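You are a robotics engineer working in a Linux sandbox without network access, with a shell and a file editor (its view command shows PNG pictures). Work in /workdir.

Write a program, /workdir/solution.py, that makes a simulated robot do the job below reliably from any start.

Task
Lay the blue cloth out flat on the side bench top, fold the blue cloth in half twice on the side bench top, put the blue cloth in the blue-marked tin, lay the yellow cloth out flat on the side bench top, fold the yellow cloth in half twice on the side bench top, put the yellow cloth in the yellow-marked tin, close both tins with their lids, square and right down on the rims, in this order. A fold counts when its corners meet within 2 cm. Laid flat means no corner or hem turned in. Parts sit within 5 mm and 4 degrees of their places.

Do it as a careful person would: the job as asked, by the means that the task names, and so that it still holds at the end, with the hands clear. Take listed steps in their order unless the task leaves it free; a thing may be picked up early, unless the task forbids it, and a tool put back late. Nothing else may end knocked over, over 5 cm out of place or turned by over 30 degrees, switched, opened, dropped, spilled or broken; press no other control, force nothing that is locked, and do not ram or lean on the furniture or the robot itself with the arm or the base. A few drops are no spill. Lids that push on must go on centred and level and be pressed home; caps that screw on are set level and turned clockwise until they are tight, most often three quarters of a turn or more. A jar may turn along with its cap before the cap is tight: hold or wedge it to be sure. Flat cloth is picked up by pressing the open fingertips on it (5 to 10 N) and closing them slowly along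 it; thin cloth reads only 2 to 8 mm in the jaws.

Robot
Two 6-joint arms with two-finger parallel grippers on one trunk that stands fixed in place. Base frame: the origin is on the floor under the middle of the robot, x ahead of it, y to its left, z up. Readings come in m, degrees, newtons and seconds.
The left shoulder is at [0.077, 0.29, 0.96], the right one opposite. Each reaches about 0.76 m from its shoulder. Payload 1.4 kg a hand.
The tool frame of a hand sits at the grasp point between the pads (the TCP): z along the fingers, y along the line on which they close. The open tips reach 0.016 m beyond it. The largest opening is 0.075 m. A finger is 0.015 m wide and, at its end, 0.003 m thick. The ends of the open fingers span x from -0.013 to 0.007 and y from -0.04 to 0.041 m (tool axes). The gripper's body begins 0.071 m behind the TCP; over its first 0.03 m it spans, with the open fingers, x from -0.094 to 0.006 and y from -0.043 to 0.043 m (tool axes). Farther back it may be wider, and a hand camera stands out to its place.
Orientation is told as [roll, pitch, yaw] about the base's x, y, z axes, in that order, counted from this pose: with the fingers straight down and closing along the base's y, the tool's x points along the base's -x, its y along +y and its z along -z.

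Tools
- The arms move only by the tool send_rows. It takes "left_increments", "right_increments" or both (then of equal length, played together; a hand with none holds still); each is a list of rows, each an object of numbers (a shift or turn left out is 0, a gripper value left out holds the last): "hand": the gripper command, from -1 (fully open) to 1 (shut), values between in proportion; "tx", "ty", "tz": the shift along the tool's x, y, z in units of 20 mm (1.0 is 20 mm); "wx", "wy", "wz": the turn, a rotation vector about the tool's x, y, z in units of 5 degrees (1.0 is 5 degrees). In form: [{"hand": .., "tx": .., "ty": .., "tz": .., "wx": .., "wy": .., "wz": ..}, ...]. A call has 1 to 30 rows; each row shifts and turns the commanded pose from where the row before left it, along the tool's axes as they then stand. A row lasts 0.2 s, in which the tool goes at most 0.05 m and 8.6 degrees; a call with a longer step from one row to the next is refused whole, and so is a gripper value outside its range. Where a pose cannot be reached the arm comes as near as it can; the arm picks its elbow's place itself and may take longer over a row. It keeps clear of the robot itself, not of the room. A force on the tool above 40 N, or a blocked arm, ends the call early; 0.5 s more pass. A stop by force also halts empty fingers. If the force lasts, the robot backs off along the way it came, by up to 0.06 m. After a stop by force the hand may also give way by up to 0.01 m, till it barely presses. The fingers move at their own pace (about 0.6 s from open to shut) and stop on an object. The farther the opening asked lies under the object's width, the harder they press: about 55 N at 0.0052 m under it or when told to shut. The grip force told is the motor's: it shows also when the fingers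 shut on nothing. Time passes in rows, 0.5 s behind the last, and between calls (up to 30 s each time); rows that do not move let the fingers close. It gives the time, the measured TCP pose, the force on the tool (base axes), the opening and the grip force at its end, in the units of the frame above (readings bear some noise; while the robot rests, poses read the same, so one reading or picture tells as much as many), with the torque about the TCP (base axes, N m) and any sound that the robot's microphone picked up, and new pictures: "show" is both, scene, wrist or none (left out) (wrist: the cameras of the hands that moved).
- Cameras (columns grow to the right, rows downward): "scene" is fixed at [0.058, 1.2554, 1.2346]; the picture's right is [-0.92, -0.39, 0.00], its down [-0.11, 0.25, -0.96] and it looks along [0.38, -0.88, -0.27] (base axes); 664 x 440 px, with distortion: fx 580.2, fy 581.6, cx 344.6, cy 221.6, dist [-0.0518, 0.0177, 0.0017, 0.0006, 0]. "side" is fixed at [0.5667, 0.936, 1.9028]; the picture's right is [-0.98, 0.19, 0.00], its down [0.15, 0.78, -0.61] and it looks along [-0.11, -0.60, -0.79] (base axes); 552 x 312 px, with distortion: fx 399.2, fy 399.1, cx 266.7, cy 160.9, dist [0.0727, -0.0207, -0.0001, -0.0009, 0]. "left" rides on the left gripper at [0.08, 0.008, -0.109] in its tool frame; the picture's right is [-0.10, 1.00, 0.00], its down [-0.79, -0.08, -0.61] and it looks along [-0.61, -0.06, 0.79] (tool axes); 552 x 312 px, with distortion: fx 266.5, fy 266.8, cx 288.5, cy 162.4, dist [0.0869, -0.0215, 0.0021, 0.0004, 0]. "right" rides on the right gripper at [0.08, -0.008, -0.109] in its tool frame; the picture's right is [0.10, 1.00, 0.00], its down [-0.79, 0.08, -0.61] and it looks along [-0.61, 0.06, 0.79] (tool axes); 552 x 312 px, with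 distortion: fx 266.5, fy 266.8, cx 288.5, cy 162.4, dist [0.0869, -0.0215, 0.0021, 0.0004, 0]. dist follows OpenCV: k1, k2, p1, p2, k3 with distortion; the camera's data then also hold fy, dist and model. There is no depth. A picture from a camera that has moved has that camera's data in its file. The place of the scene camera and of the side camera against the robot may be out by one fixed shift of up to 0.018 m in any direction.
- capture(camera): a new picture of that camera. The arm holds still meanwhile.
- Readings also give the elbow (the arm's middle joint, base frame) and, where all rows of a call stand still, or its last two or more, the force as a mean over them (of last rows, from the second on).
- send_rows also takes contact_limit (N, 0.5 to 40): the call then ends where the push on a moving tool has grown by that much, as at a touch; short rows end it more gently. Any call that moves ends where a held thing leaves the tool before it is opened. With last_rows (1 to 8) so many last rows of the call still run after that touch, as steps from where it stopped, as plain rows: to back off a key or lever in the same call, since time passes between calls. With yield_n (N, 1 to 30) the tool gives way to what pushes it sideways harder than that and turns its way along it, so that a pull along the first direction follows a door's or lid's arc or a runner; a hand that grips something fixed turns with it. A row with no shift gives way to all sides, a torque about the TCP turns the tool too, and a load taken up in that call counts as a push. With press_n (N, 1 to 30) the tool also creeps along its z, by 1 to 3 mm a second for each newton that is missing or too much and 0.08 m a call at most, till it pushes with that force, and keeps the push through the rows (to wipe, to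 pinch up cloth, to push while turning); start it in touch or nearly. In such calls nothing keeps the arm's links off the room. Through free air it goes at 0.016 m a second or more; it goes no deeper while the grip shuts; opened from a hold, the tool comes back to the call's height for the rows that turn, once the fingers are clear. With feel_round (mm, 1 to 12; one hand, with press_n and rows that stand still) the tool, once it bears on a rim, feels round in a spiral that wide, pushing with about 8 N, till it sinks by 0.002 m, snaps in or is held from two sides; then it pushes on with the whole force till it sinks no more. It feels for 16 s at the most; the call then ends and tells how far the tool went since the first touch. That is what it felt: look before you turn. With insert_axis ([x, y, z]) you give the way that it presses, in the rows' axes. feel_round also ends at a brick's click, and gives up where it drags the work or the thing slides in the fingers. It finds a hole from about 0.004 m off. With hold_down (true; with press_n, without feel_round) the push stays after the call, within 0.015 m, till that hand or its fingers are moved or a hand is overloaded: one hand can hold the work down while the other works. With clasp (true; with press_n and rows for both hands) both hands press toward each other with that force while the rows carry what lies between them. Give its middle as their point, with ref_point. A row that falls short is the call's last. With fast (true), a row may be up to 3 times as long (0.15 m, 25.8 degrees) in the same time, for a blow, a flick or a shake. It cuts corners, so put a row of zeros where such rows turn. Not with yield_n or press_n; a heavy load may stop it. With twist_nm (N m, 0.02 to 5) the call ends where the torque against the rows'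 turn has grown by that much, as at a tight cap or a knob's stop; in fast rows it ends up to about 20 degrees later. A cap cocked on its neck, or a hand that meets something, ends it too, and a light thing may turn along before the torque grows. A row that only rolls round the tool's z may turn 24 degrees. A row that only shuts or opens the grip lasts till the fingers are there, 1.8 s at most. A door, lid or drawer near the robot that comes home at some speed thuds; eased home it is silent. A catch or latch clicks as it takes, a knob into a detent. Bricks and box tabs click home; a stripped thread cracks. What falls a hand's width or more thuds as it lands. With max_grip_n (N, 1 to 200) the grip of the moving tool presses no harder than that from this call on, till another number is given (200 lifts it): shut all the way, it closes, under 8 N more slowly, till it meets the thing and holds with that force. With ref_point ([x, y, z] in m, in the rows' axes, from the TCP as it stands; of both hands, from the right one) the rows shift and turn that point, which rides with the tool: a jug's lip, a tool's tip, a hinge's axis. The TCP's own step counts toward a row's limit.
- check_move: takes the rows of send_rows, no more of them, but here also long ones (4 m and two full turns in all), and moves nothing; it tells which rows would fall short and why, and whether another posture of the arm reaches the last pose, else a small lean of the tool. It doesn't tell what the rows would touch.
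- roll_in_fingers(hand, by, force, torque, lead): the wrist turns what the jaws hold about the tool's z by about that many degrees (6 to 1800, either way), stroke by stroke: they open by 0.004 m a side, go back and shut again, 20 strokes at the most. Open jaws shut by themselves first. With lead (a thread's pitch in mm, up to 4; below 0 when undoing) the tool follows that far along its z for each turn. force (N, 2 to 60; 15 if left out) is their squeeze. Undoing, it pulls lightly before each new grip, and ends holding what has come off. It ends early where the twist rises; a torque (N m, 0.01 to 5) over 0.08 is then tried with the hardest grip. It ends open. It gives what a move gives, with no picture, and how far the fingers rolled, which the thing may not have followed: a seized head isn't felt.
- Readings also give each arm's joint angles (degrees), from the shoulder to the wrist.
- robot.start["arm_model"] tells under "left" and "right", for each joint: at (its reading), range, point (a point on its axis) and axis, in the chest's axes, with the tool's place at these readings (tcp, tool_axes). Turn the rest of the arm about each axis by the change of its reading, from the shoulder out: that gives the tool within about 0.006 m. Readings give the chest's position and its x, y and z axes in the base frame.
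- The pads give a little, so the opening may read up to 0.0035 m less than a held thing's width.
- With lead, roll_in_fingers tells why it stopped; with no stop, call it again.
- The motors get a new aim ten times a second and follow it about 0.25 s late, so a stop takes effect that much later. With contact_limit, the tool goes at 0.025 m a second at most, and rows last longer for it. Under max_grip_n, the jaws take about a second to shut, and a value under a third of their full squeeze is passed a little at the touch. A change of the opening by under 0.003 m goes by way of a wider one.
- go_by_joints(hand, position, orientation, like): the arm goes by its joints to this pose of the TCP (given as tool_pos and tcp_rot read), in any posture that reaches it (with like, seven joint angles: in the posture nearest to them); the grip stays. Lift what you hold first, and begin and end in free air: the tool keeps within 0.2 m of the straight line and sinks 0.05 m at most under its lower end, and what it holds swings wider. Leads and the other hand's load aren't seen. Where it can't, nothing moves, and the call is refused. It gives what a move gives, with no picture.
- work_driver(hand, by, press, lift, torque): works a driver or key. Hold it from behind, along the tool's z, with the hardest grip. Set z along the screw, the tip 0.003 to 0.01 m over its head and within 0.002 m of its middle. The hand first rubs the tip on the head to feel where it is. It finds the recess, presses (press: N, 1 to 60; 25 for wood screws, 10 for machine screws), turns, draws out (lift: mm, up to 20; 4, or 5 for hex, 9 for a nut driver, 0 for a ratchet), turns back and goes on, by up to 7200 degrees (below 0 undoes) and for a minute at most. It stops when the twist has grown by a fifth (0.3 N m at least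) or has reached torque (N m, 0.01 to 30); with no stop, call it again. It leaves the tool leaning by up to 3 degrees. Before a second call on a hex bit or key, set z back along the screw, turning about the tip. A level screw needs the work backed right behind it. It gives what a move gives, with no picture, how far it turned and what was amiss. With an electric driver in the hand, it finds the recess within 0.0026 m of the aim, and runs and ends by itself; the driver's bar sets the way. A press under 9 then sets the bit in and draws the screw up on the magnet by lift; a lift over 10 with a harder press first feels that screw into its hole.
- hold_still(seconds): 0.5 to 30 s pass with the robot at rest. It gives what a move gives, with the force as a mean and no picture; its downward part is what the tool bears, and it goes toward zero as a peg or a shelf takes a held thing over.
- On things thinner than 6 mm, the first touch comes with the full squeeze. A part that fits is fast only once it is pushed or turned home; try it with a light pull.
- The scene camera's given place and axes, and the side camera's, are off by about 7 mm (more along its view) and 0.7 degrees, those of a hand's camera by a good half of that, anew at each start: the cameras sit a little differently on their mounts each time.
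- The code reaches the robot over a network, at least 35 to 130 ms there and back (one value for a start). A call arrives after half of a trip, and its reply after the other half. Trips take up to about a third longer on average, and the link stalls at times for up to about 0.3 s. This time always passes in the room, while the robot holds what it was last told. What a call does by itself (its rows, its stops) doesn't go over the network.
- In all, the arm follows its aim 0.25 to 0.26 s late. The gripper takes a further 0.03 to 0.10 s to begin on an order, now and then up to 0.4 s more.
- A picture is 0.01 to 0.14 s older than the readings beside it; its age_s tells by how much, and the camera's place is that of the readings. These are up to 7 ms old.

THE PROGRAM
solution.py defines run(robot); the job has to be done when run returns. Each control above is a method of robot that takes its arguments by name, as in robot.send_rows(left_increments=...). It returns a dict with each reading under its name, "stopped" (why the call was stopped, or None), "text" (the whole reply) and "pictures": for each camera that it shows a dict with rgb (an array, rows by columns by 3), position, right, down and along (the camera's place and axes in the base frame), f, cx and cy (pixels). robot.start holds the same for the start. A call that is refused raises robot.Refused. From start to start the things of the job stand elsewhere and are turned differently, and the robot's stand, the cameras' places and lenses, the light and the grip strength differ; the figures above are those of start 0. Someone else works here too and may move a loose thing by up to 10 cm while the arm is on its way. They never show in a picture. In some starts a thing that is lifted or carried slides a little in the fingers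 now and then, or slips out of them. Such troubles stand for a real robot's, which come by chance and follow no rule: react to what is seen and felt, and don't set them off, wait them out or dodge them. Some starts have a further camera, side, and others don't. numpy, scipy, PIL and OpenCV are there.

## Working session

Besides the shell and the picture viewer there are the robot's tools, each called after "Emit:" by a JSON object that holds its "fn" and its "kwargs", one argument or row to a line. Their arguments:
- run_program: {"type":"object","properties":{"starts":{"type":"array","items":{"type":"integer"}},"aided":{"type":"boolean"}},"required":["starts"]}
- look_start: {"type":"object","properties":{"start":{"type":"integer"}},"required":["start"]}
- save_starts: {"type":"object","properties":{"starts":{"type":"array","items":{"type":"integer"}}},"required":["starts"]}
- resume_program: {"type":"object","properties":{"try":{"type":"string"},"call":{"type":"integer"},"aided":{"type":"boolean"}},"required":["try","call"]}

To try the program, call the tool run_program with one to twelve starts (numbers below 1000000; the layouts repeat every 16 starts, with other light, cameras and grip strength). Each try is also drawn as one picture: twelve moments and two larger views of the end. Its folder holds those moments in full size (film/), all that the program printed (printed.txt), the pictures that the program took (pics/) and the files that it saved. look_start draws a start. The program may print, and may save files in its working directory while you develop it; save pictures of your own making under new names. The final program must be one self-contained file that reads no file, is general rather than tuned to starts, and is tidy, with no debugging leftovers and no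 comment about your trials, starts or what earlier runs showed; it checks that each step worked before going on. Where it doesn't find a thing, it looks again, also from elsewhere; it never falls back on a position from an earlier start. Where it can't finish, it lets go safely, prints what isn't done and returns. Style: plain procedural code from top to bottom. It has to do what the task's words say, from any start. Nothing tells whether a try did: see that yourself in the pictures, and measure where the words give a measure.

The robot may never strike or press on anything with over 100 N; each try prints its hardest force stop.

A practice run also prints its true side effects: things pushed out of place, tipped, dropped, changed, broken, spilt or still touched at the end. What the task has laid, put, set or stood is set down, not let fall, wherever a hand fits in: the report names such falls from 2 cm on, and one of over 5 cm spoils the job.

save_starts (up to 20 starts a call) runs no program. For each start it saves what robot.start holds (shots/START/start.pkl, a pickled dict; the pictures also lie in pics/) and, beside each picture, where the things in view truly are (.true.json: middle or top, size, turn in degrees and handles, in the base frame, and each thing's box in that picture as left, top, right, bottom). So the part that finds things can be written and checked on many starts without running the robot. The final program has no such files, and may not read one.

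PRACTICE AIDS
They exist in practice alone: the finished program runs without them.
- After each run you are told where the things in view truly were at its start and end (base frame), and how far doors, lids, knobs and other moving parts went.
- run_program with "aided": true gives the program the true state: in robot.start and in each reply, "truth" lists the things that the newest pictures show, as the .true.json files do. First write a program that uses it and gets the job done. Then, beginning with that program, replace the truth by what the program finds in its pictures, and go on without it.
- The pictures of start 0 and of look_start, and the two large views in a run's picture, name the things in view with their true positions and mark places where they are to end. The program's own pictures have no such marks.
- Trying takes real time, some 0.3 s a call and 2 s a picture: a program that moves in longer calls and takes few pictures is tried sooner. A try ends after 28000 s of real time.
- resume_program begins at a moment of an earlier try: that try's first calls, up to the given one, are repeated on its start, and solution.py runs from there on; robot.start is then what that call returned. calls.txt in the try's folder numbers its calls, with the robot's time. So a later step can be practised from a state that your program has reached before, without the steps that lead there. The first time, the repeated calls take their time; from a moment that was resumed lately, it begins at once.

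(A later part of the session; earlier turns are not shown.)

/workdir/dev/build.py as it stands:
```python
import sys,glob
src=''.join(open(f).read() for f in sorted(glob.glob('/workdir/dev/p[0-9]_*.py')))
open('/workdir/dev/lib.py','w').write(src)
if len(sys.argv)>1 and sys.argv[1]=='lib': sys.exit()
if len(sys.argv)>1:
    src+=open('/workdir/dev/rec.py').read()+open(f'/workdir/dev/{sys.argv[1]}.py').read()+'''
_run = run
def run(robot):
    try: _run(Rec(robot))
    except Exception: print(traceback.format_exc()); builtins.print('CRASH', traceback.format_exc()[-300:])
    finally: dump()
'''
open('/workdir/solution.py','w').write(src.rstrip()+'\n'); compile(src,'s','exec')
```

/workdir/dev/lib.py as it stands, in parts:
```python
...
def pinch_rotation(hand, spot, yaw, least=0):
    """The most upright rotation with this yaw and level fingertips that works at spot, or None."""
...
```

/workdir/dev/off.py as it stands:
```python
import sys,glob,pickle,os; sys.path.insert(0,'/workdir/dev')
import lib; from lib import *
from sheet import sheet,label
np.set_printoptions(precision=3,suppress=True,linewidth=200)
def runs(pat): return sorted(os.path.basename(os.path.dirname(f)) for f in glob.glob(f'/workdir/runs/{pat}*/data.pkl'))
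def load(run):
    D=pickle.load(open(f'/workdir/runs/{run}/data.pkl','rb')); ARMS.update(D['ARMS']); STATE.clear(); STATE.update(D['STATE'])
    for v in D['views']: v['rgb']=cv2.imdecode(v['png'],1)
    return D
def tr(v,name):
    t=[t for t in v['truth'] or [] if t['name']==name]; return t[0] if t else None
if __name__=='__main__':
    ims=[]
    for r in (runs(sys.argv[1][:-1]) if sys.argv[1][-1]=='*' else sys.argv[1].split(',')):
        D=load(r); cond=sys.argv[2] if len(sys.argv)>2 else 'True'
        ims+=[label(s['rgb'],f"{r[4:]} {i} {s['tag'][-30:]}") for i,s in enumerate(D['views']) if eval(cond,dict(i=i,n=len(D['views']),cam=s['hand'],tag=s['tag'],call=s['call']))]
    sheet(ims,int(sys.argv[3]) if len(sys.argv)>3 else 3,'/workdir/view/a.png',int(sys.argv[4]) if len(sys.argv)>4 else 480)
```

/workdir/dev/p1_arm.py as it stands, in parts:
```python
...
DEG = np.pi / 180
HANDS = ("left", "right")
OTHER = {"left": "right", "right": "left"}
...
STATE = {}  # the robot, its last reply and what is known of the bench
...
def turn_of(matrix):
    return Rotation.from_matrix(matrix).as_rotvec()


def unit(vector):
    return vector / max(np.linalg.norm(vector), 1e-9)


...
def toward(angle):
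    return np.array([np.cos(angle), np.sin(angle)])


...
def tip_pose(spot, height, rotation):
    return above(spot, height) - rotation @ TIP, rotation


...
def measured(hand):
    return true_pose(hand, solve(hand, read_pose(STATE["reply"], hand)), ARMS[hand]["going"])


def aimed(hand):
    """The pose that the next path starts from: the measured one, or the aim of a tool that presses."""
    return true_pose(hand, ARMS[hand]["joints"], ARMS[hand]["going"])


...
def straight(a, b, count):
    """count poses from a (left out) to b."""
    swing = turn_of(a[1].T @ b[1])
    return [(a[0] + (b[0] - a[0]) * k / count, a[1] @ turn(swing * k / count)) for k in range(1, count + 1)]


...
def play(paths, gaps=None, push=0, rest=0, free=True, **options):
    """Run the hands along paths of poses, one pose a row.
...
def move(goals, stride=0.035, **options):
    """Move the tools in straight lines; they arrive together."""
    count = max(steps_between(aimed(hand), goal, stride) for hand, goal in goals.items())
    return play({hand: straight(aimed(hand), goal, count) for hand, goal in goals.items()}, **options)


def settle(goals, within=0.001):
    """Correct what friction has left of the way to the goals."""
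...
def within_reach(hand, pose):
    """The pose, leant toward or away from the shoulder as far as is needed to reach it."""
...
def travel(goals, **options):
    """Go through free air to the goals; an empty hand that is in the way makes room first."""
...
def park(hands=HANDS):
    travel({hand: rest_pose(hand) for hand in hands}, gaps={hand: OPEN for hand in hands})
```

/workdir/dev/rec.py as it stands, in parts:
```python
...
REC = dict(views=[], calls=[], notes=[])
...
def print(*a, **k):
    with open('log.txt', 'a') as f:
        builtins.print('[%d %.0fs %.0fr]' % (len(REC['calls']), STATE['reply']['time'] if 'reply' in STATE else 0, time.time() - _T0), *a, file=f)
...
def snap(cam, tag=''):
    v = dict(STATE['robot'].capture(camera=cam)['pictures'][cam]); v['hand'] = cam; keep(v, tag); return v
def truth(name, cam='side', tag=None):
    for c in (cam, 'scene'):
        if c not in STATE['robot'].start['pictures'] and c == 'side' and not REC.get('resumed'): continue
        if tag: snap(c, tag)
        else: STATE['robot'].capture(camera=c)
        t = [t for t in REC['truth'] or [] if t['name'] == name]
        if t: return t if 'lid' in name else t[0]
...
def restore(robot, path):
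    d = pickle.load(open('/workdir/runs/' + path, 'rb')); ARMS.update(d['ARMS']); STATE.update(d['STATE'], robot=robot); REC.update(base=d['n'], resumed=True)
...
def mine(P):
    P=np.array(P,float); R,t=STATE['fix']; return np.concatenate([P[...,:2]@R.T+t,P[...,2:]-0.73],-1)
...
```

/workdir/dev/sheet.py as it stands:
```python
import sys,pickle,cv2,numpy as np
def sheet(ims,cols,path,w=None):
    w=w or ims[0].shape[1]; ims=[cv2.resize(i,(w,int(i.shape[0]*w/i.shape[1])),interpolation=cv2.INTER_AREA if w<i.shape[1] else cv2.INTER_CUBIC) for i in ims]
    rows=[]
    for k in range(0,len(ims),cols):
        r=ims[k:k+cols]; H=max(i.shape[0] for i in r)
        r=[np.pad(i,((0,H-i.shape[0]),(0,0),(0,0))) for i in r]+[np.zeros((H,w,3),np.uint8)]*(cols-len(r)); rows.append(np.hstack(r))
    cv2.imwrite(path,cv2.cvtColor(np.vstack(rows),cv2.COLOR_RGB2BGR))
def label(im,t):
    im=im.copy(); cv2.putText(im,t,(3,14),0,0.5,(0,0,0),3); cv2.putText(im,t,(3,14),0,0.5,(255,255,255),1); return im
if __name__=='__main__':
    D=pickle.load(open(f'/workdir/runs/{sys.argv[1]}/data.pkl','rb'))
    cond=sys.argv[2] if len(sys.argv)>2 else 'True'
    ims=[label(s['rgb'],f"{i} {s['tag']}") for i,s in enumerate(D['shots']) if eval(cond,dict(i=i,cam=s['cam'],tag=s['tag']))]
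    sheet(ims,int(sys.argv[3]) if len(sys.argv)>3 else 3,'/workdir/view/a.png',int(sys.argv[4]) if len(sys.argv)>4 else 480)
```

View /workdir/view/a.png

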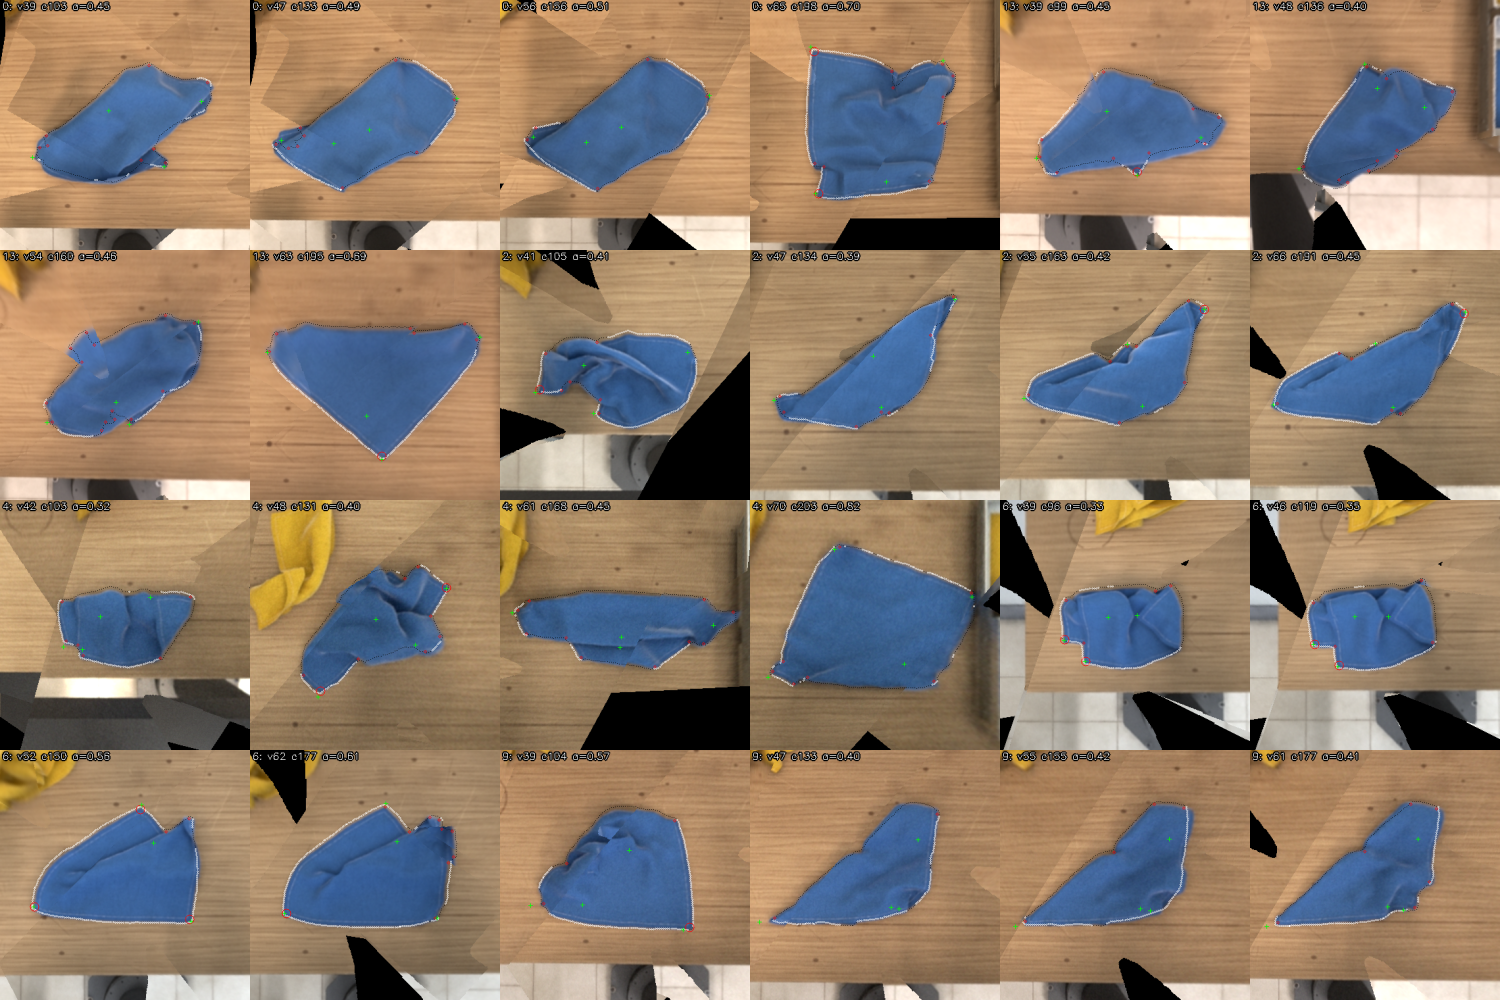

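Emit:
{"fn": "run_program", "kwargs": {
  "starts": [0,2,4,6,1,3,9,15],
  "aided": true
}}

```text
start 0: the program ran to its end; ended at 326 s after 190 calls; force stops 0; side effects: none; picture: runs/011_start0/film.png
truly, at the start (base frame, m): blue cloth middle [0.391, 0.293, 0.744], its own corners [[0.364, 0.39, 0.733], [0.393, 0.325, 0.731], [0.427, 0.254, 0.742], [0.334, 0.336, 0.731]], 29% lying open; side bench top top [0.534, -0.04, 0.73], turned -90.0 degrees; blue-marked tin top [0.404, -0.22, 0.733], turned -90.0 degrees; yellow cloth middle [0.631, 0.311, 0.746], its own corners [[0.539, 0.385, 0.738], [0.576, 0.339, 0.731], [0.733, 0.276, 0.731], [0.698, 0.356, 0.732]], 30% lying open; yellow-marked tin top [0.586, -0.22, 0.733], turned -90.0 degrees; square tin lid middle [0.395, -0.431, 0.747], turned -93.0 degrees; square tin lid middle [0.638, -0.43, 0.747], turned 92.0 degrees; strapped tin pair middle [0.495, -0.22, 0.75], turned -90.0 degrees
truly, at the end (base frame, m): blue cloth middle [0.401, 0.261, 0.741], its own corners [[0.392, 0.362, 0.733], [0.411, 0.291, 0.731], [0.418, 0.22, 0.749], [0.355, 0.322, 0.731]], 31% lying open; side bench top top [0.534, -0.04, 0.73], turned -90.0 degrees; blue-marked tin top [0.404, -0.22, 0.733], turned -90.0 degrees; yellow cloth middle [0.631, 0.311, 0.746], its own corners [[0.539, 0.385, 0.738], [0.576, 0.339, 0.731], [0.733, 0.276, 0.731], [0.698, 0.356, 0.732]], 30% lying open; yellow-marked tin top [0.586, -0.22, 0.733], turned -90.0 degrees; square tin lid middle [0.395, -0.431, 0.747], turned -93.0 degrees; square tin lid middle [0.638, -0.43, 0.747], turned 92.0 degrees; strapped tin pair middle [0.495, -0.22, 0.75], turned -90.0 degrees

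start 2: the program ran to its end; ended at 423 s after 244 calls; force stops 0; side effects: none; picture: runs/011_start2/film.png
truly, at the start (base frame, m): blue cloth middle [0.307, 0.226, 0.745], its own corners [[0.269, 0.335, 0.731], [0.321, 0.257, 0.731], [0.359, 0.08, 0.731], [0.24, 0.247, 0.733]], 42% lying open; side bench top top [0.484, -0.04, 0.73], turned -90.0 degrees; blue-marked tin top [0.354, -0.22, 0.733], turned -90.0 degrees; yellow cloth middle [0.537, 0.342, 0.744], its own corners [[0.426, 0.349, 0.731], [0.479, 0.336, 0.731], [0.64, 0.364, 0.731], [0.564, 0.425, 0.731]], 31% lying open; yellow-marked tin top [0.536, -0.22, 0.733], turned -90.0 degrees; square tin lid middle [0.396, -0.425, 0.747], turned -178.0 degrees; square tin lid middle [0.645, -0.42, 0.747], turned 7.0 degrees; strapped tin pair middle [0.445, -0.22, 0.75], turned -90.0 degrees
truly, at the end (base frame, m): blue cloth middle [0.404, 0.058, 0.734], its own corners [[0.52, -0.05, 0.731], [0.325, -0.058, 0.731], [0.283, 0.169, 0.731], [0.512, 0.177, 0.731]], 85% lying open; side bench top top [0.484, -0.04, 0.73], turned -90.0 degrees; blue-marked tin top [0.354, -0.22, 0.733], turned -90.0 degrees; yellow cloth middle [0.537, 0.342, 0.744], its own corners [[0.426, 0.349, 0.731], [0.479, 0.336, 0.731], [0.64, 0.364, 0.731], [0.564, 0.425, 0.731]], 31% lying open; yellow-marked tin top [0.536, -0.22, 0.733], turned -90.0 degrees; square tin lid middle [0.396, -0.425, 0.747], turned -178.0 degrees; square tin lid middle [0.645, -0.42, 0.747], turned 7.0 degrees; strapped tin pair middle [0.445, -0.22, 0.75], turned -90.0 degrees

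start 4: the program ran to its end; ended at 399 s after 231 calls; force stops 0; side effects: none; picture: runs/011_start4/film.png
truly, at the start (base frame, m): blue cloth middle [0.264, 0.274, 0.744], its own corners [[0.217, 0.357, 0.731], [0.272, 0.301, 0.731], [0.297, 0.221, 0.746], [0.225, 0.326, 0.731]], 30% lying open; side bench top top [0.434, 0.01, 0.73], turned -90.0 degrees; blue-marked tin top [0.304, -0.17, 0.733], turned -90.0 degrees; yellow cloth middle [0.51, 0.283, 0.744], its own corners [[0.408, 0.342, 0.732], [0.432, 0.307, 0.731], [0.611, 0.282, 0.731], [0.588, 0.325, 0.732]], 27% lying open; yellow-marked tin top [0.486, -0.17, 0.733], turned -90.0 degrees; square tin lid middle [0.279, -0.377, 0.747], turned -93.0 degrees; square tin lid middle [0.581, -0.374, 0.747], turned -97.0 degrees; strapped tin pair middle [0.395, -0.17, 0.75], turned -90.0 degrees
truly, at the end (base frame, m): blue cloth middle [0.362, 0.18, 0.741], its own corners [[0.389, 0.274, 0.731], [0.408, 0.162, 0.737], [0.39, 0.04, 0.731], [0.375, 0.196, 0.731]], 30% lying open; side bench top top [0.434, 0.01, 0.73], turned -90.0 degrees; blue-marked tin top [0.304, -0.17, 0.733], turned -90.0 degrees; yellow cloth middle [0.51, 0.283, 0.744], its own corners [[0.408, 0.342, 0.732], [0.432, 0.307, 0.731], [0.611, 0.282, 0.731], [0.588, 0.325, 0.732]], 27% lying open; yellow-marked tin top [0.486, -0.17, 0.733], turned -90.0 degrees; square tin lid middle [0.279, -0.377, 0.747], turned -93.0 degrees; square tin lid middle [0.581, -0.374, 0.747], turned -97.0 degrees; strapped tin pair middle [0.395, -0.17, 0.75], turned -90.0 degrees

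start 6: the program ran to its end; ended at 402 s after 236 calls; force stops 0; side effects: none; picture: runs/011_start6/film.png
truly, at the start (base frame, m): blue cloth middle [0.386, 0.224, 0.745], its own corners [[0.341, 0.307, 0.731], [0.382, 0.243, 0.731], [0.387, 0.202, 0.757], [0.324, 0.278, 0.731]], 31% lying open; side bench top top [0.534, -0.14, 0.73], turned -90.0 degrees; blue-marked tin top [0.404, -0.32, 0.733], turned -90.0 degrees; yellow cloth middle [0.571, 0.174, 0.748], its own corners [[0.51, 0.262, 0.731], [0.531, 0.204, 0.731], [0.648, 0.132, 0.733], [0.535, 0.2, 0.758]], 21% lying open; yellow-marked tin top [0.586, -0.32, 0.733], turned -90.0 degrees; square tin lid middle [0.398, -0.525, 0.747], turned -80.0 degrees; square tin lid middle [0.645, -0.525, 0.747], turned -100.0 degrees; strapped tin pair middle [0.495, -0.32, 0.75], turned -90.0 degrees
truly, at the end (base frame, m): blue cloth middle [0.405, -0.102, 0.735], its own corners [[0.292, -0.026, 0.732], [0.502, -0.022, 0.731], [0.505, -0.234, 0.731], [0.29, -0.167, 0.731]], 79% lying open; side bench top top [0.534, -0.14, 0.73], turned -90.0 degrees; blue-marked tin top [0.404, -0.32, 0.733], turned -90.0 degrees; yellow cloth middle [0.571, 0.174, 0.748], its own corners [[0.51, 0.262, 0.731], [0.531, 0.204, 0.731], [0.648, 0.132, 0.733], [0.535, 0.2, 0.758]], 21% lying open; yellow-marked tin top [0.586, -0.32, 0.733], turned -90.0 degrees; square tin lid middle [0.398, -0.525, 0.747], turned -80.0 degrees; square tin lid middle [0.645, -0.525, 0.747], turned -100.0 degrees; strapped tin pair middle [0.495, -0.32, 0.75], turned -90.0 degrees

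start 1: the program ran to its end; ended at 359 s after 207 calls; force stops 0; side effects: none; picture: runs/011_start1/film.png
truly, at the start (base frame, m): blue cloth middle [0.357, 0.35, 0.745], its own corners [[0.324, 0.455, 0.731], [0.368, 0.383, 0.731], [0.375, 0.291, 0.76], [0.292, 0.393, 0.731]], 31% lying open; side bench top top [0.534, 0.01, 0.73], turned -90.0 degrees; blue-marked tin top [0.404, -0.17, 0.733], turned -90.0 degrees; yellow cloth middle [0.638, 0.291, 0.746], its own corners [[0.534, 0.35, 0.735], [0.576, 0.297, 0.731], [0.74, 0.247, 0.731], [0.714, 0.344, 0.731]], 32% lying open; yellow-marked tin top [0.586, -0.17, 0.733], turned -90.0 degrees; square tin lid middle [0.395, -0.374, 0.747], turned -80.0 degrees; square tin lid middle [0.666, -0.364, 0.747], turned -92.0 degrees; strapped tin pair middle [0.495, -0.17, 0.75], turned -90.0 degrees
truly, at the end (base frame, m): blue cloth middle [0.355, 0.355, 0.744], its own corners [[0.325, 0.46, 0.731], [0.368, 0.386, 0.731], [0.372, 0.31, 0.757], [0.288, 0.398, 0.731]], 30% lying open; side bench top top [0.534, 0.01, 0.73], turned -90.0 degrees; blue-marked tin top [0.404, -0.17, 0.733], turned -90.0 degrees; yellow cloth middle [0.421, 0.147, 0.739], its own corners [[0.302, 0.242, 0.739], [0.413, 0.123, 0.731], [0.516, 0.045, 0.731], [0.44, 0.165, 0.734]], 42% lying open; yellow-marked tin top [0.586, -0.17, 0.733], turned -90.0 degrees; square tin lid middle [0.395, -0.374, 0.747], turned -80.0 degrees; square tin lid middle [0.666, -0.364, 0.747], turned -92.0 degrees; strapped tin pair middle [0.495, -0.17, 0.75], turned -90.0 degrees

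start 3: the program ran to its end; ended at 402 s after 240 calls; force stops 0; side effects: none; picture: runs/011_start3/film.png
truly, at the start (base frame, m): blue cloth middle [0.424, 0.277, 0.746], its own corners [[0.38, 0.375, 0.731], [0.444, 0.299, 0.731], [0.45, 0.131, 0.749], [0.364, 0.331, 0.731]], 36% lying open; side bench top top [0.534, -0.04, 0.73], turned -90.0 degrees; blue-marked tin top [0.404, -0.22, 0.733], turned -90.0 degrees; yellow cloth middle [0.658, 0.287, 0.741], its own corners [[0.542, 0.34, 0.734], [0.587, 0.294, 0.731], [0.758, 0.257, 0.731], [0.744, 0.356, 0.731]], 39% lying open; yellow-marked tin top [0.586, -0.22, 0.733], turned -90.0 degrees; square tin lid middle [0.422, -0.431, 0.747], turned -99.0 degrees; square tin lid middle [0.666, -0.428, 0.747], turned -169.0 degrees; strapped tin pair middle [0.495, -0.22, 0.75], turned -90.0 degrees
truly, at the end (base frame, m): blue cloth middle [0.42, 0.275, 0.744], its own corners [[0.382, 0.382, 0.731], [0.444, 0.3, 0.731], [0.452, 0.132, 0.747], [0.341, 0.32, 0.731]], 39% lying open; side bench top top [0.534, -0.04, 0.73], turned -90.0 degrees; blue-marked tin top [0.404, -0.22, 0.733], turned -90.0 degrees; yellow cloth middle [0.416, 0.064, 0.735], its own corners [[0.326, 0.179, 0.731], [0.467, 0.102, 0.739], [0.413, -0.079, 0.731], [0.469, -0.005, 0.732]], 41% lying open; yellow-marked tin top [0.586, -0.22, 0.733], turned -90.0 degrees; square tin lid middle [0.422, -0.431, 0.747], turned -99.0 degrees; square tin lid middle [0.666, -0.428, 0.747], turned -169.0 degrees; strapped tin pair middle [0.495, -0.22, 0.75], turned -90.0 degrees

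start 9: the program ran to its end; ended at 391 s after 216 calls; force stops 0; side effects: none; picture: runs/011_start9/film.png
truly, at the start (base frame, m): blue cloth middle [0.427, 0.18, 0.746], its own corners [[0.399, 0.284, 0.731], [0.412, 0.207, 0.731], [0.438, 0.054, 0.78], [0.374, 0.233, 0.731]], 33% lying open; side bench top top [0.534, -0.09, 0.73], turned -90.0 degrees; blue-marked tin top [0.404, -0.27, 0.733], turned -90.0 degrees; yellow cloth middle [0.669, 0.225, 0.744], its own corners [[0.571, 0.286, 0.734], [0.595, 0.222, 0.731], [0.757, 0.194, 0.731], [0.76, 0.288, 0.732]], 38% lying open; yellow-marked tin top [0.586, -0.27, 0.733], turned -90.0 degrees; square tin lid middle [0.384, -0.486, 0.747], turned -95.0 degrees; square tin lid middle [0.652, -0.471, 0.747], turned -98.0 degrees; strapped tin pair middle [0.495, -0.27, 0.75], turned -90.0 degrees
truly, at the end (base frame, m): blue cloth middle [0.427, 0.18, 0.743], its own corners [[0.399, 0.284, 0.731], [0.411, 0.207, 0.731], [0.434, 0.105, 0.748], [0.364, 0.231, 0.731]], 33% lying open; side bench top top [0.534, -0.09, 0.73], turned -90.0 degrees; blue-marked tin top [0.404, -0.27, 0.733], turned -90.0 degrees; yellow cloth middle [0.421, 0.008, 0.74], its own corners [[0.368, 0.097, 0.734], [0.445, 0.019, 0.733], [0.437, -0.139, 0.731], [0.485, 0.041, 0.732]], 37% lying open; yellow-marked tin top [0.586, -0.27, 0.733], turned -90.0 degrees; square tin lid middle [0.384, -0.486, 0.747], turned -95.0 degrees; square tin lid middle [0.652, -0.471, 0.747], turned -98.0 degrees; strapped tin pair middle [0.495, -0.27, 0.75], turned -90.0 degrees

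start 15: the program ran to its end; ended at 363 s after 208 calls; force stops 0; side effects: none; picture: runs/011_start15/film.png
truly, at the start (base frame, m): blue cloth middle [0.36, 0.285, 0.745], its own corners [[0.453, 0.33, 0.772], [0.318, 0.325, 0.771], [0.284, 0.214, 0.731], [0.431, 0.184, 0.763]], 47% lying open; side bench top top [0.484, -0.04, 0.73], turned -90.0 degrees; blue-marked tin top [0.354, -0.22, 0.733], turned -90.0 degrees; yellow cloth middle [0.518, 0.298, 0.745], its own corners [[0.416, 0.367, 0.731], [0.454, 0.3, 0.73], [0.615, 0.268, 0.731], [0.578, 0.354, 0.731]], 32% lying open; yellow-marked tin top [0.536, -0.22, 0.733], turned -90.0 degrees; square tin lid middle [0.339, -0.428, 0.747], turned -82.0 degrees; square tin lid middle [0.587, -0.415, 0.747], turned -88.0 degrees; strapped tin pair middle [0.445, -0.22, 0.75], turned -90.0 degrees
truly, at the end (base frame, m): blue cloth middle [0.36, 0.286, 0.745], its own corners [[0.468, 0.316, 0.731], [0.317, 0.326, 0.77], [0.281, 0.213, 0.731], [0.43, 0.184, 0.762]], 47% lying open; side bench top top [0.484, -0.04, 0.73], turned -90.0 degrees; blue-marked tin top [0.354, -0.22, 0.733], turned -90.0 degrees; yellow cloth middle [0.309, 0.041, 0.735], its own corners [[0.405, 0.065, 0.731], [0.248, -0.115, 0.739], [0.417, -0.008, 0.731], [0.304, 0.184, 0.731]], 50% lying open; yellow-marked tin top [0.536, -0.22, 0.733], turned -90.0 degrees; square tin lid middle [0.339, -0.428, 0.747], turned -82.0 degrees; square tin lid middle [0.587, -0.415, 0.747], turned -88.0 degrees; strapped tin pair middle [0.445, -0.22, 0.75], turned -90.0 degrees
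```

```bash
cd /workdir; dev/L 011 "state|pinch|cut|isn|taut|Error|line|refus" 100 | sed 's/sides.*//; s/^\[[0-9]*\] *pinch/ /'; python3 dev/shapes.py '011*' True 6 250
```

```text
== 011_start0
[79] state open 0.29 top 41 
  left [0.37 0.38] yaw 15 lean 0 corner 0 off 21 F 5 gap 0.0
[101] state open 0.31 top 37 
  left [0.37 0.39] yaw 15 lean 0 corner 0 off 10 F 7 gap 0.0
[122] state open 0.3 top 37 
  left [0.38 0.38] yaw 13 lean 0 corner 0 off 13 F 6 gap 0.0
[143] state open 0.31 top 37 
  left [0.38 0.37] yaw 12 lean 0 corner 0 off 13 F 7 gap 0.0
[166] state open 0.31 top 37 
  left [0.39 0.37] yaw 11 lean 0 corner 0 off 12 F 5 gap 0.0
[189] state open 0.31 top 37 
== 011_start1
[82] state open 0.32 top 50 
  left [0.56 0.29] yaw -16 lean 15 corner 1 off 15 F 6 gap 1.7
[114] state open 0.42 top 26 
[118] the cloth isn't where it was seen
[139] state open 0.42 top 26 
[143] the cloth isn't where it was seen
[164] state open 0.42 top 26 
[168] the cloth isn't where it was seen
[181] state open 0.42 top 26 
[185] the cloth isn't where it was seen
[206] state open 0.42 top 26 
== 011_start15
[79] state open 0.32 top 47 
[83] the cloth isn't where it was seen
[96] state open 0.32 top 47 
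[100] the cloth isn't where it was seen
[117] state open 0.32 top 47 
  left [0.53 0.34] yaw 20 lean 6 corner 3 off 42 F 4 gap 1.7
[150] state open 0.44 top 35 
  left [0.38 0.21] yaw -16 lean 0 corner 3 off 7 F 6 gap 1.6
  right [ 0.32 -0 ] yaw -26 lean 0 corner 1 off 26 F 5 gap 1.8
[167] taut at 0.187 of 0.211
[183] state open 0.51 top 24 
  left [0.42 0.01] yaw -69 lean 0 corner 2 off 3 F 4 gap 0.0
[207] state open 0.5 top 27 
== 011_start2
[79] state open 0.42 top 50 
  left [0.23 0.25] yaw 43 lean 0 corner 3 off 15 F 11 gap 2.1
  right [0.35 0.09] yaw 38 lean 9 corner 2 off 20 F 4 gap 0.0
[111] state open 0.42 top 50 
  left [0.24 0.24] yaw 43 lean 0 corner 3 off 8 F 11 gap 2.1
  right [0.34 0.09] yaw 39 lean 9 corner 2 off 24 F 4 gap 1.6
[134] taut at 0.149 of 0.180
[150] state open 0.76 top 35 
  left [0.27 0.18] yaw 15 lean 0 corner 3 off 18 F 8 gap 1.8
  right [ 0.27 -0.05] yaw -10 lean 0 corner 2 off 38 F 6 gap 1.3
[168] taut at 0.180 of 0.210
[184] state open 0.95 top 18 
  left [0.48 0.2 ] yaw 2 lean 0 corner 0 off 30 F 4 gap 0.0
[206] state open 0.94 top 17 
  left [0.27 0.18] yaw 74 lean 0 corner 3 off 9 F 10 gap 1.8
  right [0.48 0.19] yaw 64 lean 42 corner 0 off 17 F 3 gap 1.6
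[227] taut at 0.190 of 0.218
[243] state open 0.85 top 30 
== 011_start3
[79] state open 0.39 top 43 
  left [0.57 0.37] yaw 23 lean 18 corner 0 off 47 F 6 gap 1.7
[107] state open 0.41 top 33 
  left [0.39 0.2 ] yaw -18 lean 0 corner 0 off 65 F 6 gap 1.7
  right [ 0.39 -0.05] yaw -8 lean 0 corner 2 off 21 F 6 gap 0.0
[148] state open 0.38 top 31 
  left [0.46 0.13] yaw -24 lean 0 corner 1 off 4 F 5 gap 1.7
  right [ 0.4 -0.05] yaw -24 lean 0 corner 2 off 30 F 6 gap 1.4
[166] move cut short: stopped in row 5 (right hand): the held thing left the tool
[185] state open 0.41 top 25 
  left [0.37 0.18] yaw 9 lean 0 corner 0 off 48 F 6 gap 7.5
  right [ 0.41 -0.07] yaw 3 lean 0 corner 2 off 21 F 6 gap 0.0
[214] state open 0.41 top 22 
[218] the cloth isn't where it was seen
[239] state open 0.41 top 22 
== 011_start4
[82] state open 0.3 top 45 
  left [0.21 0.35] yaw 64 lean 0 corner 0 off 16 F 8 gap 0.0
[106] state open 0.31 top 40 
  left [0.22 0.36] yaw 49 lean 3 corner 0 off 11 F 12 gap 1.8
  right [0.28 0.16] yaw 65 lean 15 corner 2 off 54 F 5 gap 0.0
[138] state open 0.3 top 35 
  left [0.23 0.36] yaw 49 lean 0 corner 0 off 8 F 9 gap 1.6
  right [0.26 0.16] yaw -38 lean 18 corner 2 off 62 F 6 gap 0.0
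[170] state open 0.3 top 34 
  left [0.3 0.36] yaw -16 lean 0 corner 1 off 54 F 5 gap 1.6
  right [0.26 0.16] yaw -38 lean 15 corner 2 off 50 F 5 gap 2.8
[205] state open 0.2 top 65 
  left [0.44 0.02] yaw -81 lean 0 corner 0 off 17 F 2 gap 3.6
[230] state open 0.3 top 31 
== 011_start6
[79] state open 0.31 top 45 
  left [0.34 0.28] yaw 10 lean 0 corner 0 off 5 F 9 gap 1.9
  right [0.34 0.14] yaw 12 lean 30 corner 2 off 84 F 6 gap 0.0
[112] state open 0.31 top 35 
  left [0.35 0.28] yaw 41 lean 0 corner 0 off 5 F 9 gap 0.0
[133] state open 0.31 top 35 
  left [0.42 0.3 ] yaw -16 lean 0 corner 0 off 67 F 4 gap 1.7
  right [0.4 0.12] yaw 21 lean 27 corner 2 off 72 F 5 gap 1.7
[153] taut at 0.199 of 0.214
[169] state open 0.45 top 26 
  left [0.48 0.04] yaw -2 lean 15 corner 0 off 18 F 6 gap 1.9
  right [ 0.38 -0.07] yaw -54 lean 0 corner 3 off 18 F 7 gap 1.5
[190] taut at 0.165 of 0.197
[206] state open 0.77 top 25 
  left [ 0.33 -0.04] yaw 9 lean 0 corner 0 off 25 F 6 gap 2.3
[219] the cloth isn't where it was seen
[235] state open 0.79 top 26 
== 011_start9
[79] state open 0.38 top 46 
  left [0.62 0.3 ] yaw 15 lean 27 corner 0 off 49 F 4 gap 1.5
[103] state open 0.39 top 45 
  left [0.58 0.29] yaw 14 lean 21 corner 0 off 27 F 4 gap 0.9
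[135] state open 0.41 top 44 
  left [0.58 0.29] yaw 14 lean 21 corner 0 off 10 F 4 gap 1.5
[160] state open 0.37 top 46 
  left [0.38 0.06] yaw 39 lean 0 corner 1 off 67 F 6 gap 1.2
[172] the cloth isn't where it was seen
[188] state open 0.38 top 29 
  left [0.37 0.13] yaw 47 lean 0 corner 0 off 29 F 6 gap 1.2
[199] the cloth isn't where it was seen
[215] state open 0.37 top 37 
```

View /workdir/view/a.png

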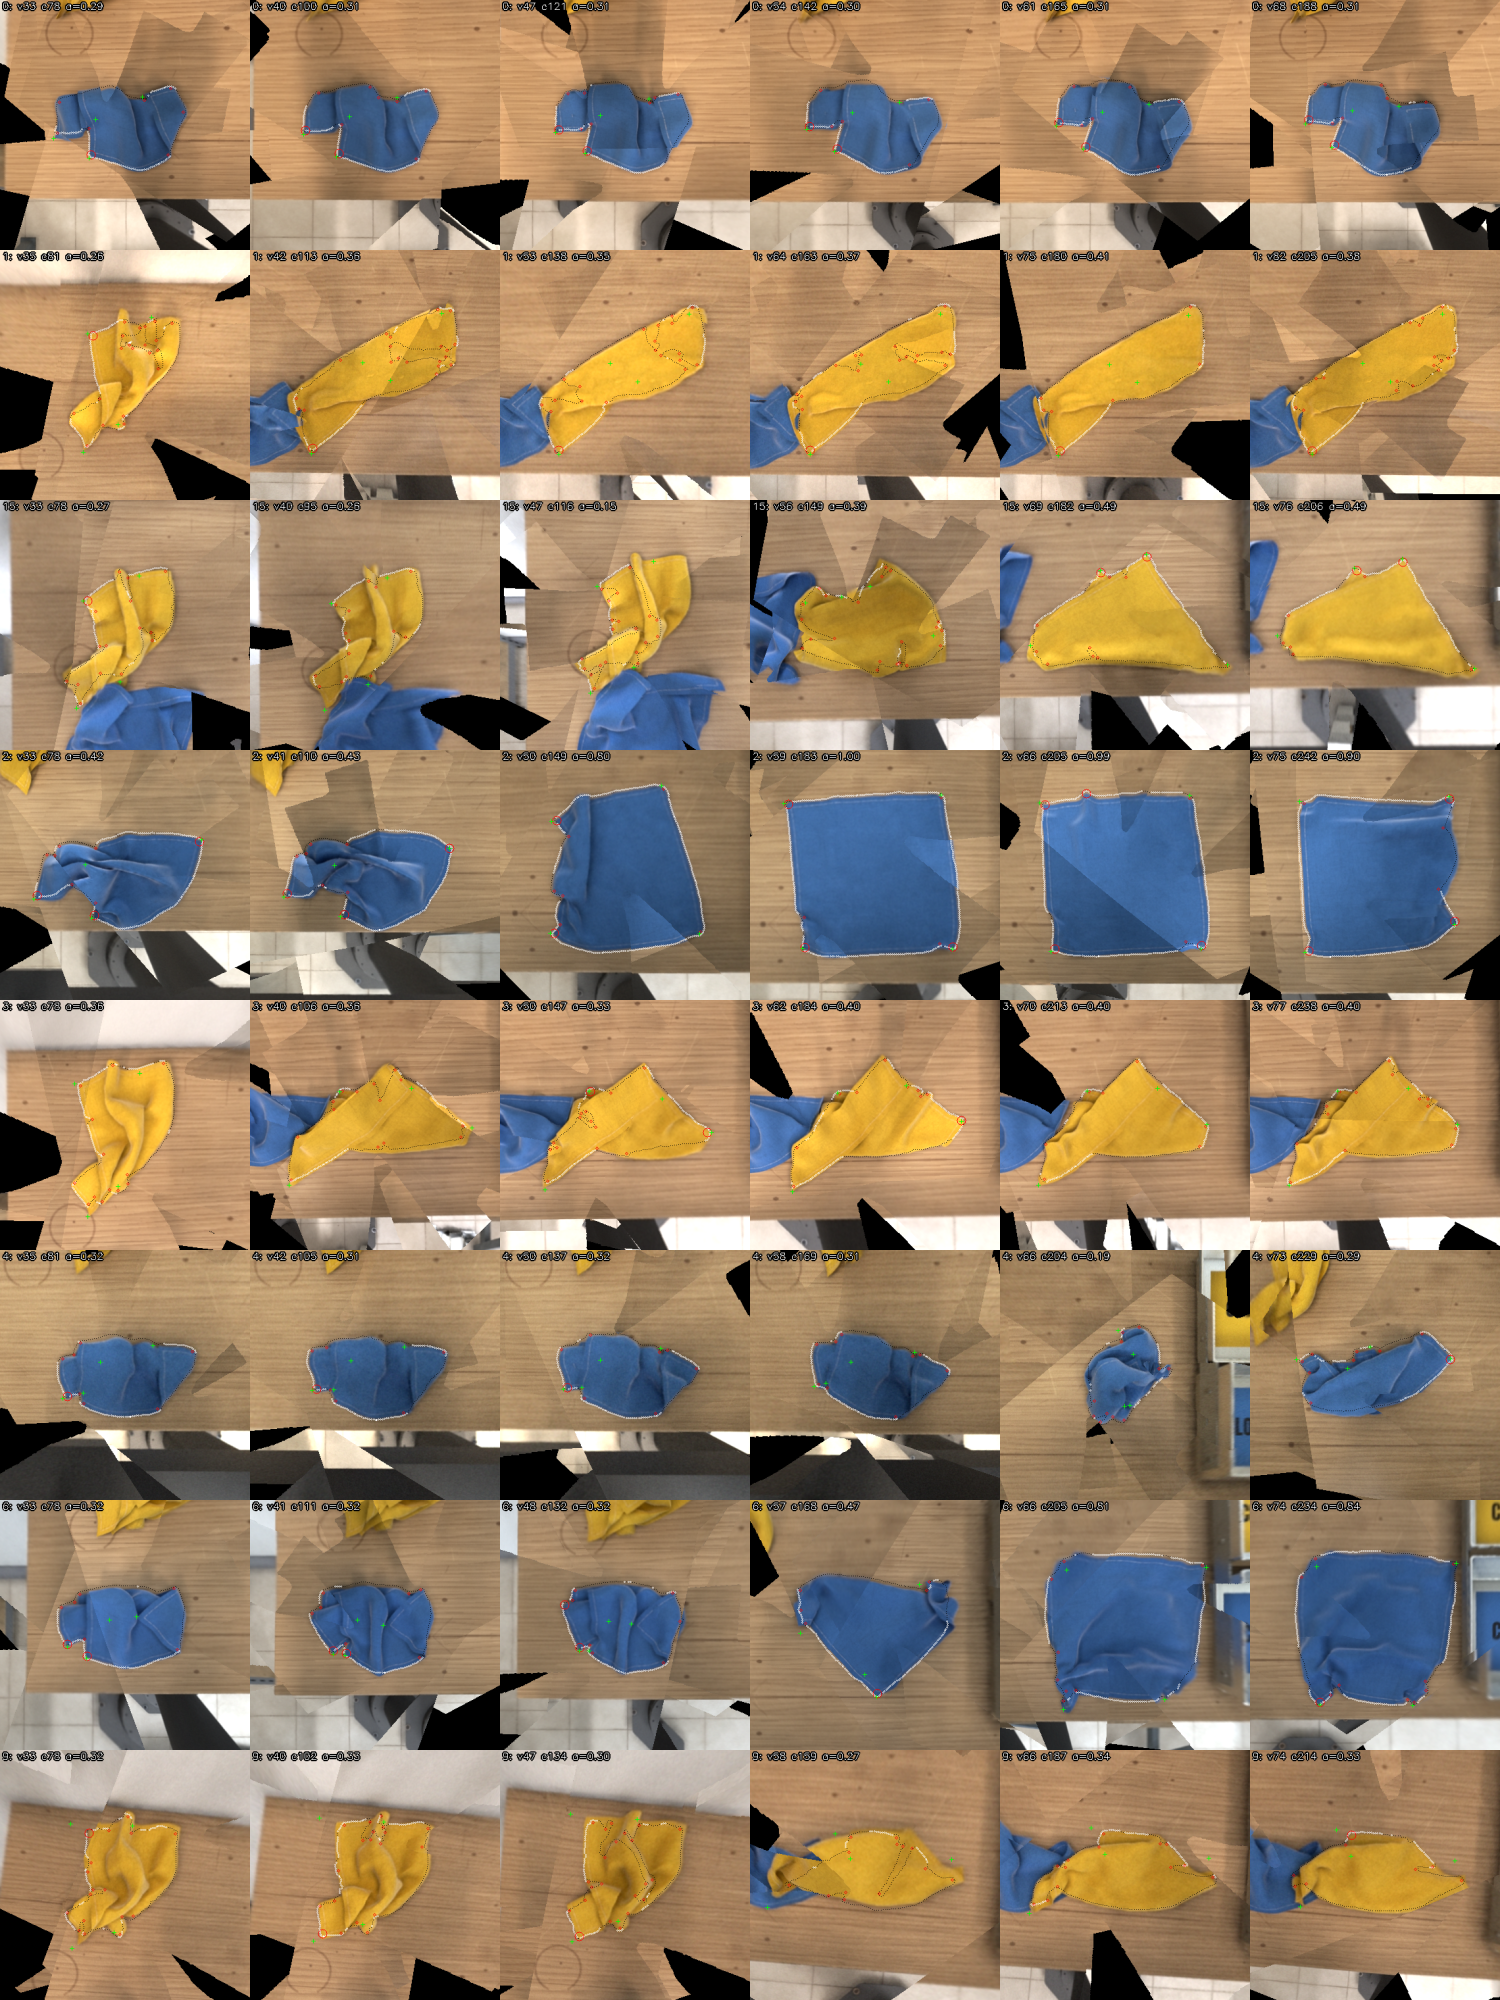

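```bash
cd /workdir/dev; grep "MARK\|refus" ../runs/011_start2/log.txt | tr '\n' ' '; grep calib ../runs/011*/log.txt | cut -c9-; cat > x_pinch.py <<'E'

def run(robot):
    global PINCH_GAP
    restore(robot,'011_start2/mark_185.pkl'); rng=np.random.default_rng(1)
    plan=list(itertools.product([.02,.028,.04],[3,7,12],[0,1],[5,10]))*2; rng.shuffle(plan); REC['res']=[]
    for k,(gap,push,anchor,n) in enumerate(plan):
        PINCH_GAP=gap; h=HANDS[k//18%2]
        if k%18==0: park([OTHER[h]])
        c=mine(truth('blue cloth')['own_corners'])[:,:2]
        while True:
            i=rng.integers(4); u=rng.uniform(.1,.9); target=c[i]*u+c[i-1]*(1-u); yaw=rng.uniform(-90,90)*DEG
            inward=unit(c[i]-c[i-1])[::-1]*[1,-1]; inward*=np.sign(inward@(c.mean(0)-target)); across=toward(yaw+np.pi/2); across*=np.sign(across@inward)
            spot=target+inward*(0.02+gap/2*(across@inward)); R=pinch_rotation(h,spot,yaw)
            if R is not None: break
        travel({h:within_reach(h,tip_pose(spot,0.05,R))},gaps={h:gap}); low={h:tip_pose(spot,0.012,R)}; move(low,stride=.012,rest=2); settle(low,.002)
        down=tip_pose(spot,0,R); end=spot+across*gap/2*anchor
        ok=play({h:straight(aimed(h),down,4)+[down]*2+straight(down,tip_pose(end,0,R),n)},gaps={h:np.r_[[gap]*5,np.linspace(gap,0,n+1)]},push=[0,0,0,0,push/2,push],rest=2,free=False); r=STATE['reply']; m=measured(h)
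        res=[gap,push,anchor,n,k//18%2,yaw/DEG,np.arccos(-R[2,2]*.99999)/DEG,ok,r[h+'_finger_gap']*1e3,r[h+'_contact_force'][2],turn_of(R.T@m[1])[0]/DEG]; REC['res'].append(res); print(np.array(res))
        play({h:[aimed(h)]+straight(aimed(h),down,4)+[down]*2+straight(down,tip_pose(spot,.075,R),3)},gaps={h:np.r_[0,np.linspace(0,gap,5)[1:]]},push=[2]*6+[0])
        if k%12==11: snap('scene','t')
E
python3 build.py x_pinch; cat > t_a.py <<'E'
from off import *
ims=[]
for r in runs('011'):
    D=load(r); H=0
    for v in D['views']:
        if v['hand'] not in HANDS: continue
        R,G,B=np.moveaxis(np.log(cv2.GaussianBlur(v['rgb'].astype(np.float32),(0,0),.8)+4),2,0)
        H=H+np.histogram2d((G-B).ravel(),(R-G).ravel(),[260,180],[[-.8,1.8],[-.9,.9]])[0]
    im=cv2.applyColorMap(np.clip(np.log1p(H)*24,0,255).astype(np.uint8),cv2.COLORMAP_VIRIDIS)[::-1,:,::-1].copy()
    for g in (0,.5,.7,.85): im[259-int((g+.8)*100),::4]=255
    im[::4,90]=255; im[::4,140]=255
    ims.append(label(im,r))
sheet(ims,8,'/workdir/view/a.png',180)
E
python3 t_a.py
```

```text
[68 134s 178r] MARK cal 68 [80 151s 193r] MARK state 80 [112 203s 289r] MARK state 112 [151 266s 423r] MARK state 151 [185 326s 540r] MARK state 185 [207 357s 574r] MARK state 207 [244 423s 686r] MARK state 244 011_start0/log.txt:[60 100s 164r] calibrated on 1262 sightings, misfit 0.19, bench top at 0.731
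011_start1/log.txt:[63 99s 159r] calibrated on 1215 sightings, misfit 0.25, bench top at 0.729
011_start15/log.txt:[60 99s 169r] calibrated on 1186 sightings, misfit 0.25, bench top at 0.732
011_start2/log.txt:[60 99s 157r] calibrated on 1258 sightings, misfit 0.23, bench top at 0.730
011_start3/log.txt:[60 92s 180r] calibrated on 1089 sightings, misfit 0.19, bench top at 0.730
011_start4/log.txt:[63 98s 182r] calibrated on 1328 sightings, misfit 0.30, bench top at 0.734
011_start6/log.txt:[60 95s 171r] calibrated on 1280 sightings, misfit 0.31, bench top at 0.726
011_start9/log.txt:[60 100s 178r] calibrated on 430 sightings, misfit 0.21, bench top at 0.726
```

View /workdir/view/a.png

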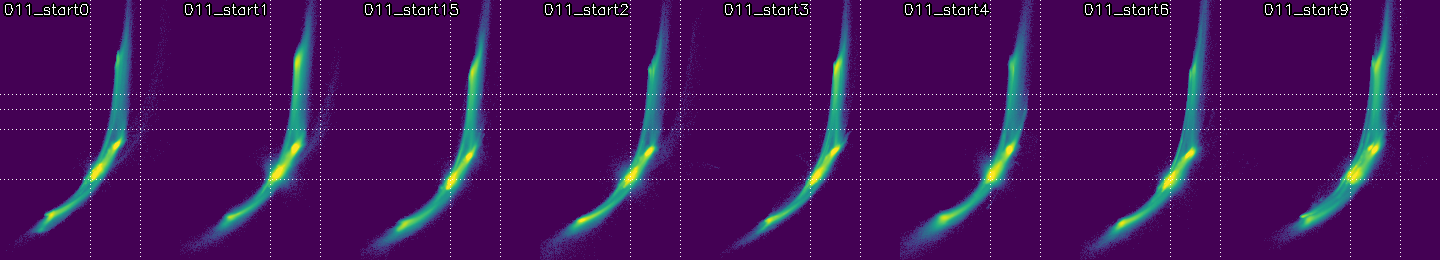

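Emit:
{"fn": "resume_program", "kwargs": {
  "try": "011_start2",
  "call": 185,
  "aided": true
}}

```text
start 2: the program ran to its end; ended at 1457 s after 503 calls; force stops 0; side effects: none; picture: runs/012_start2/film.png
truly, at the start (base frame, m): blue cloth middle [0.307, 0.226, 0.745], its own corners [[0.269, 0.335, 0.731], [0.321, 0.257, 0.731], [0.359, 0.08, 0.731], [0.24, 0.247, 0.733]], 42% lying open; side bench top top [0.484, -0.04, 0.73], turned -90.0 degrees; blue-marked tin top [0.354, -0.22, 0.733], turned -90.0 degrees; yellow cloth middle [0.537, 0.342, 0.744], its own corners [[0.426, 0.349, 0.731], [0.479, 0.336, 0.731], [0.64, 0.364, 0.731], [0.564, 0.425, 0.731]], 31% lying open; yellow-marked tin top [0.536, -0.22, 0.733], turned -90.0 degrees; square tin lid middle [0.396, -0.425, 0.747], turned -178.0 degrees; square tin lid middle [0.645, -0.42, 0.747], turned 7.0 degrees; strapped tin pair middle [0.445, -0.22, 0.75], turned -90.0 degrees
truly, at the end (base frame, m): blue cloth middle [0.378, 0.059, 0.733], its own corners [[0.473, 0.201, 0.731], [0.51, -0.032, 0.731], [0.278, -0.08, 0.731], [0.247, 0.15, 0.731]], 92% lying open; side bench top top [0.484, -0.04, 0.73], turned -90.0 degrees; blue-marked tin top [0.354, -0.22, 0.733], turned -90.0 degrees; yellow cloth middle [0.537, 0.342, 0.744], its own corners [[0.426, 0.349, 0.731], [0.479, 0.336, 0.731], [0.64, 0.364, 0.731], [0.564, 0.425, 0.731]], 31% lying open; yellow-marked tin top [0.536, -0.22, 0.733], turned -90.0 degrees; square tin lid middle [0.396, -0.425, 0.747], turned -178.0 degrees; square tin lid middle [0.645, -0.42, 0.747], turned 7.0 degrees; strapped tin pair middle [0.445, -0.22, 0.75], turned -90.0 degrees
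```

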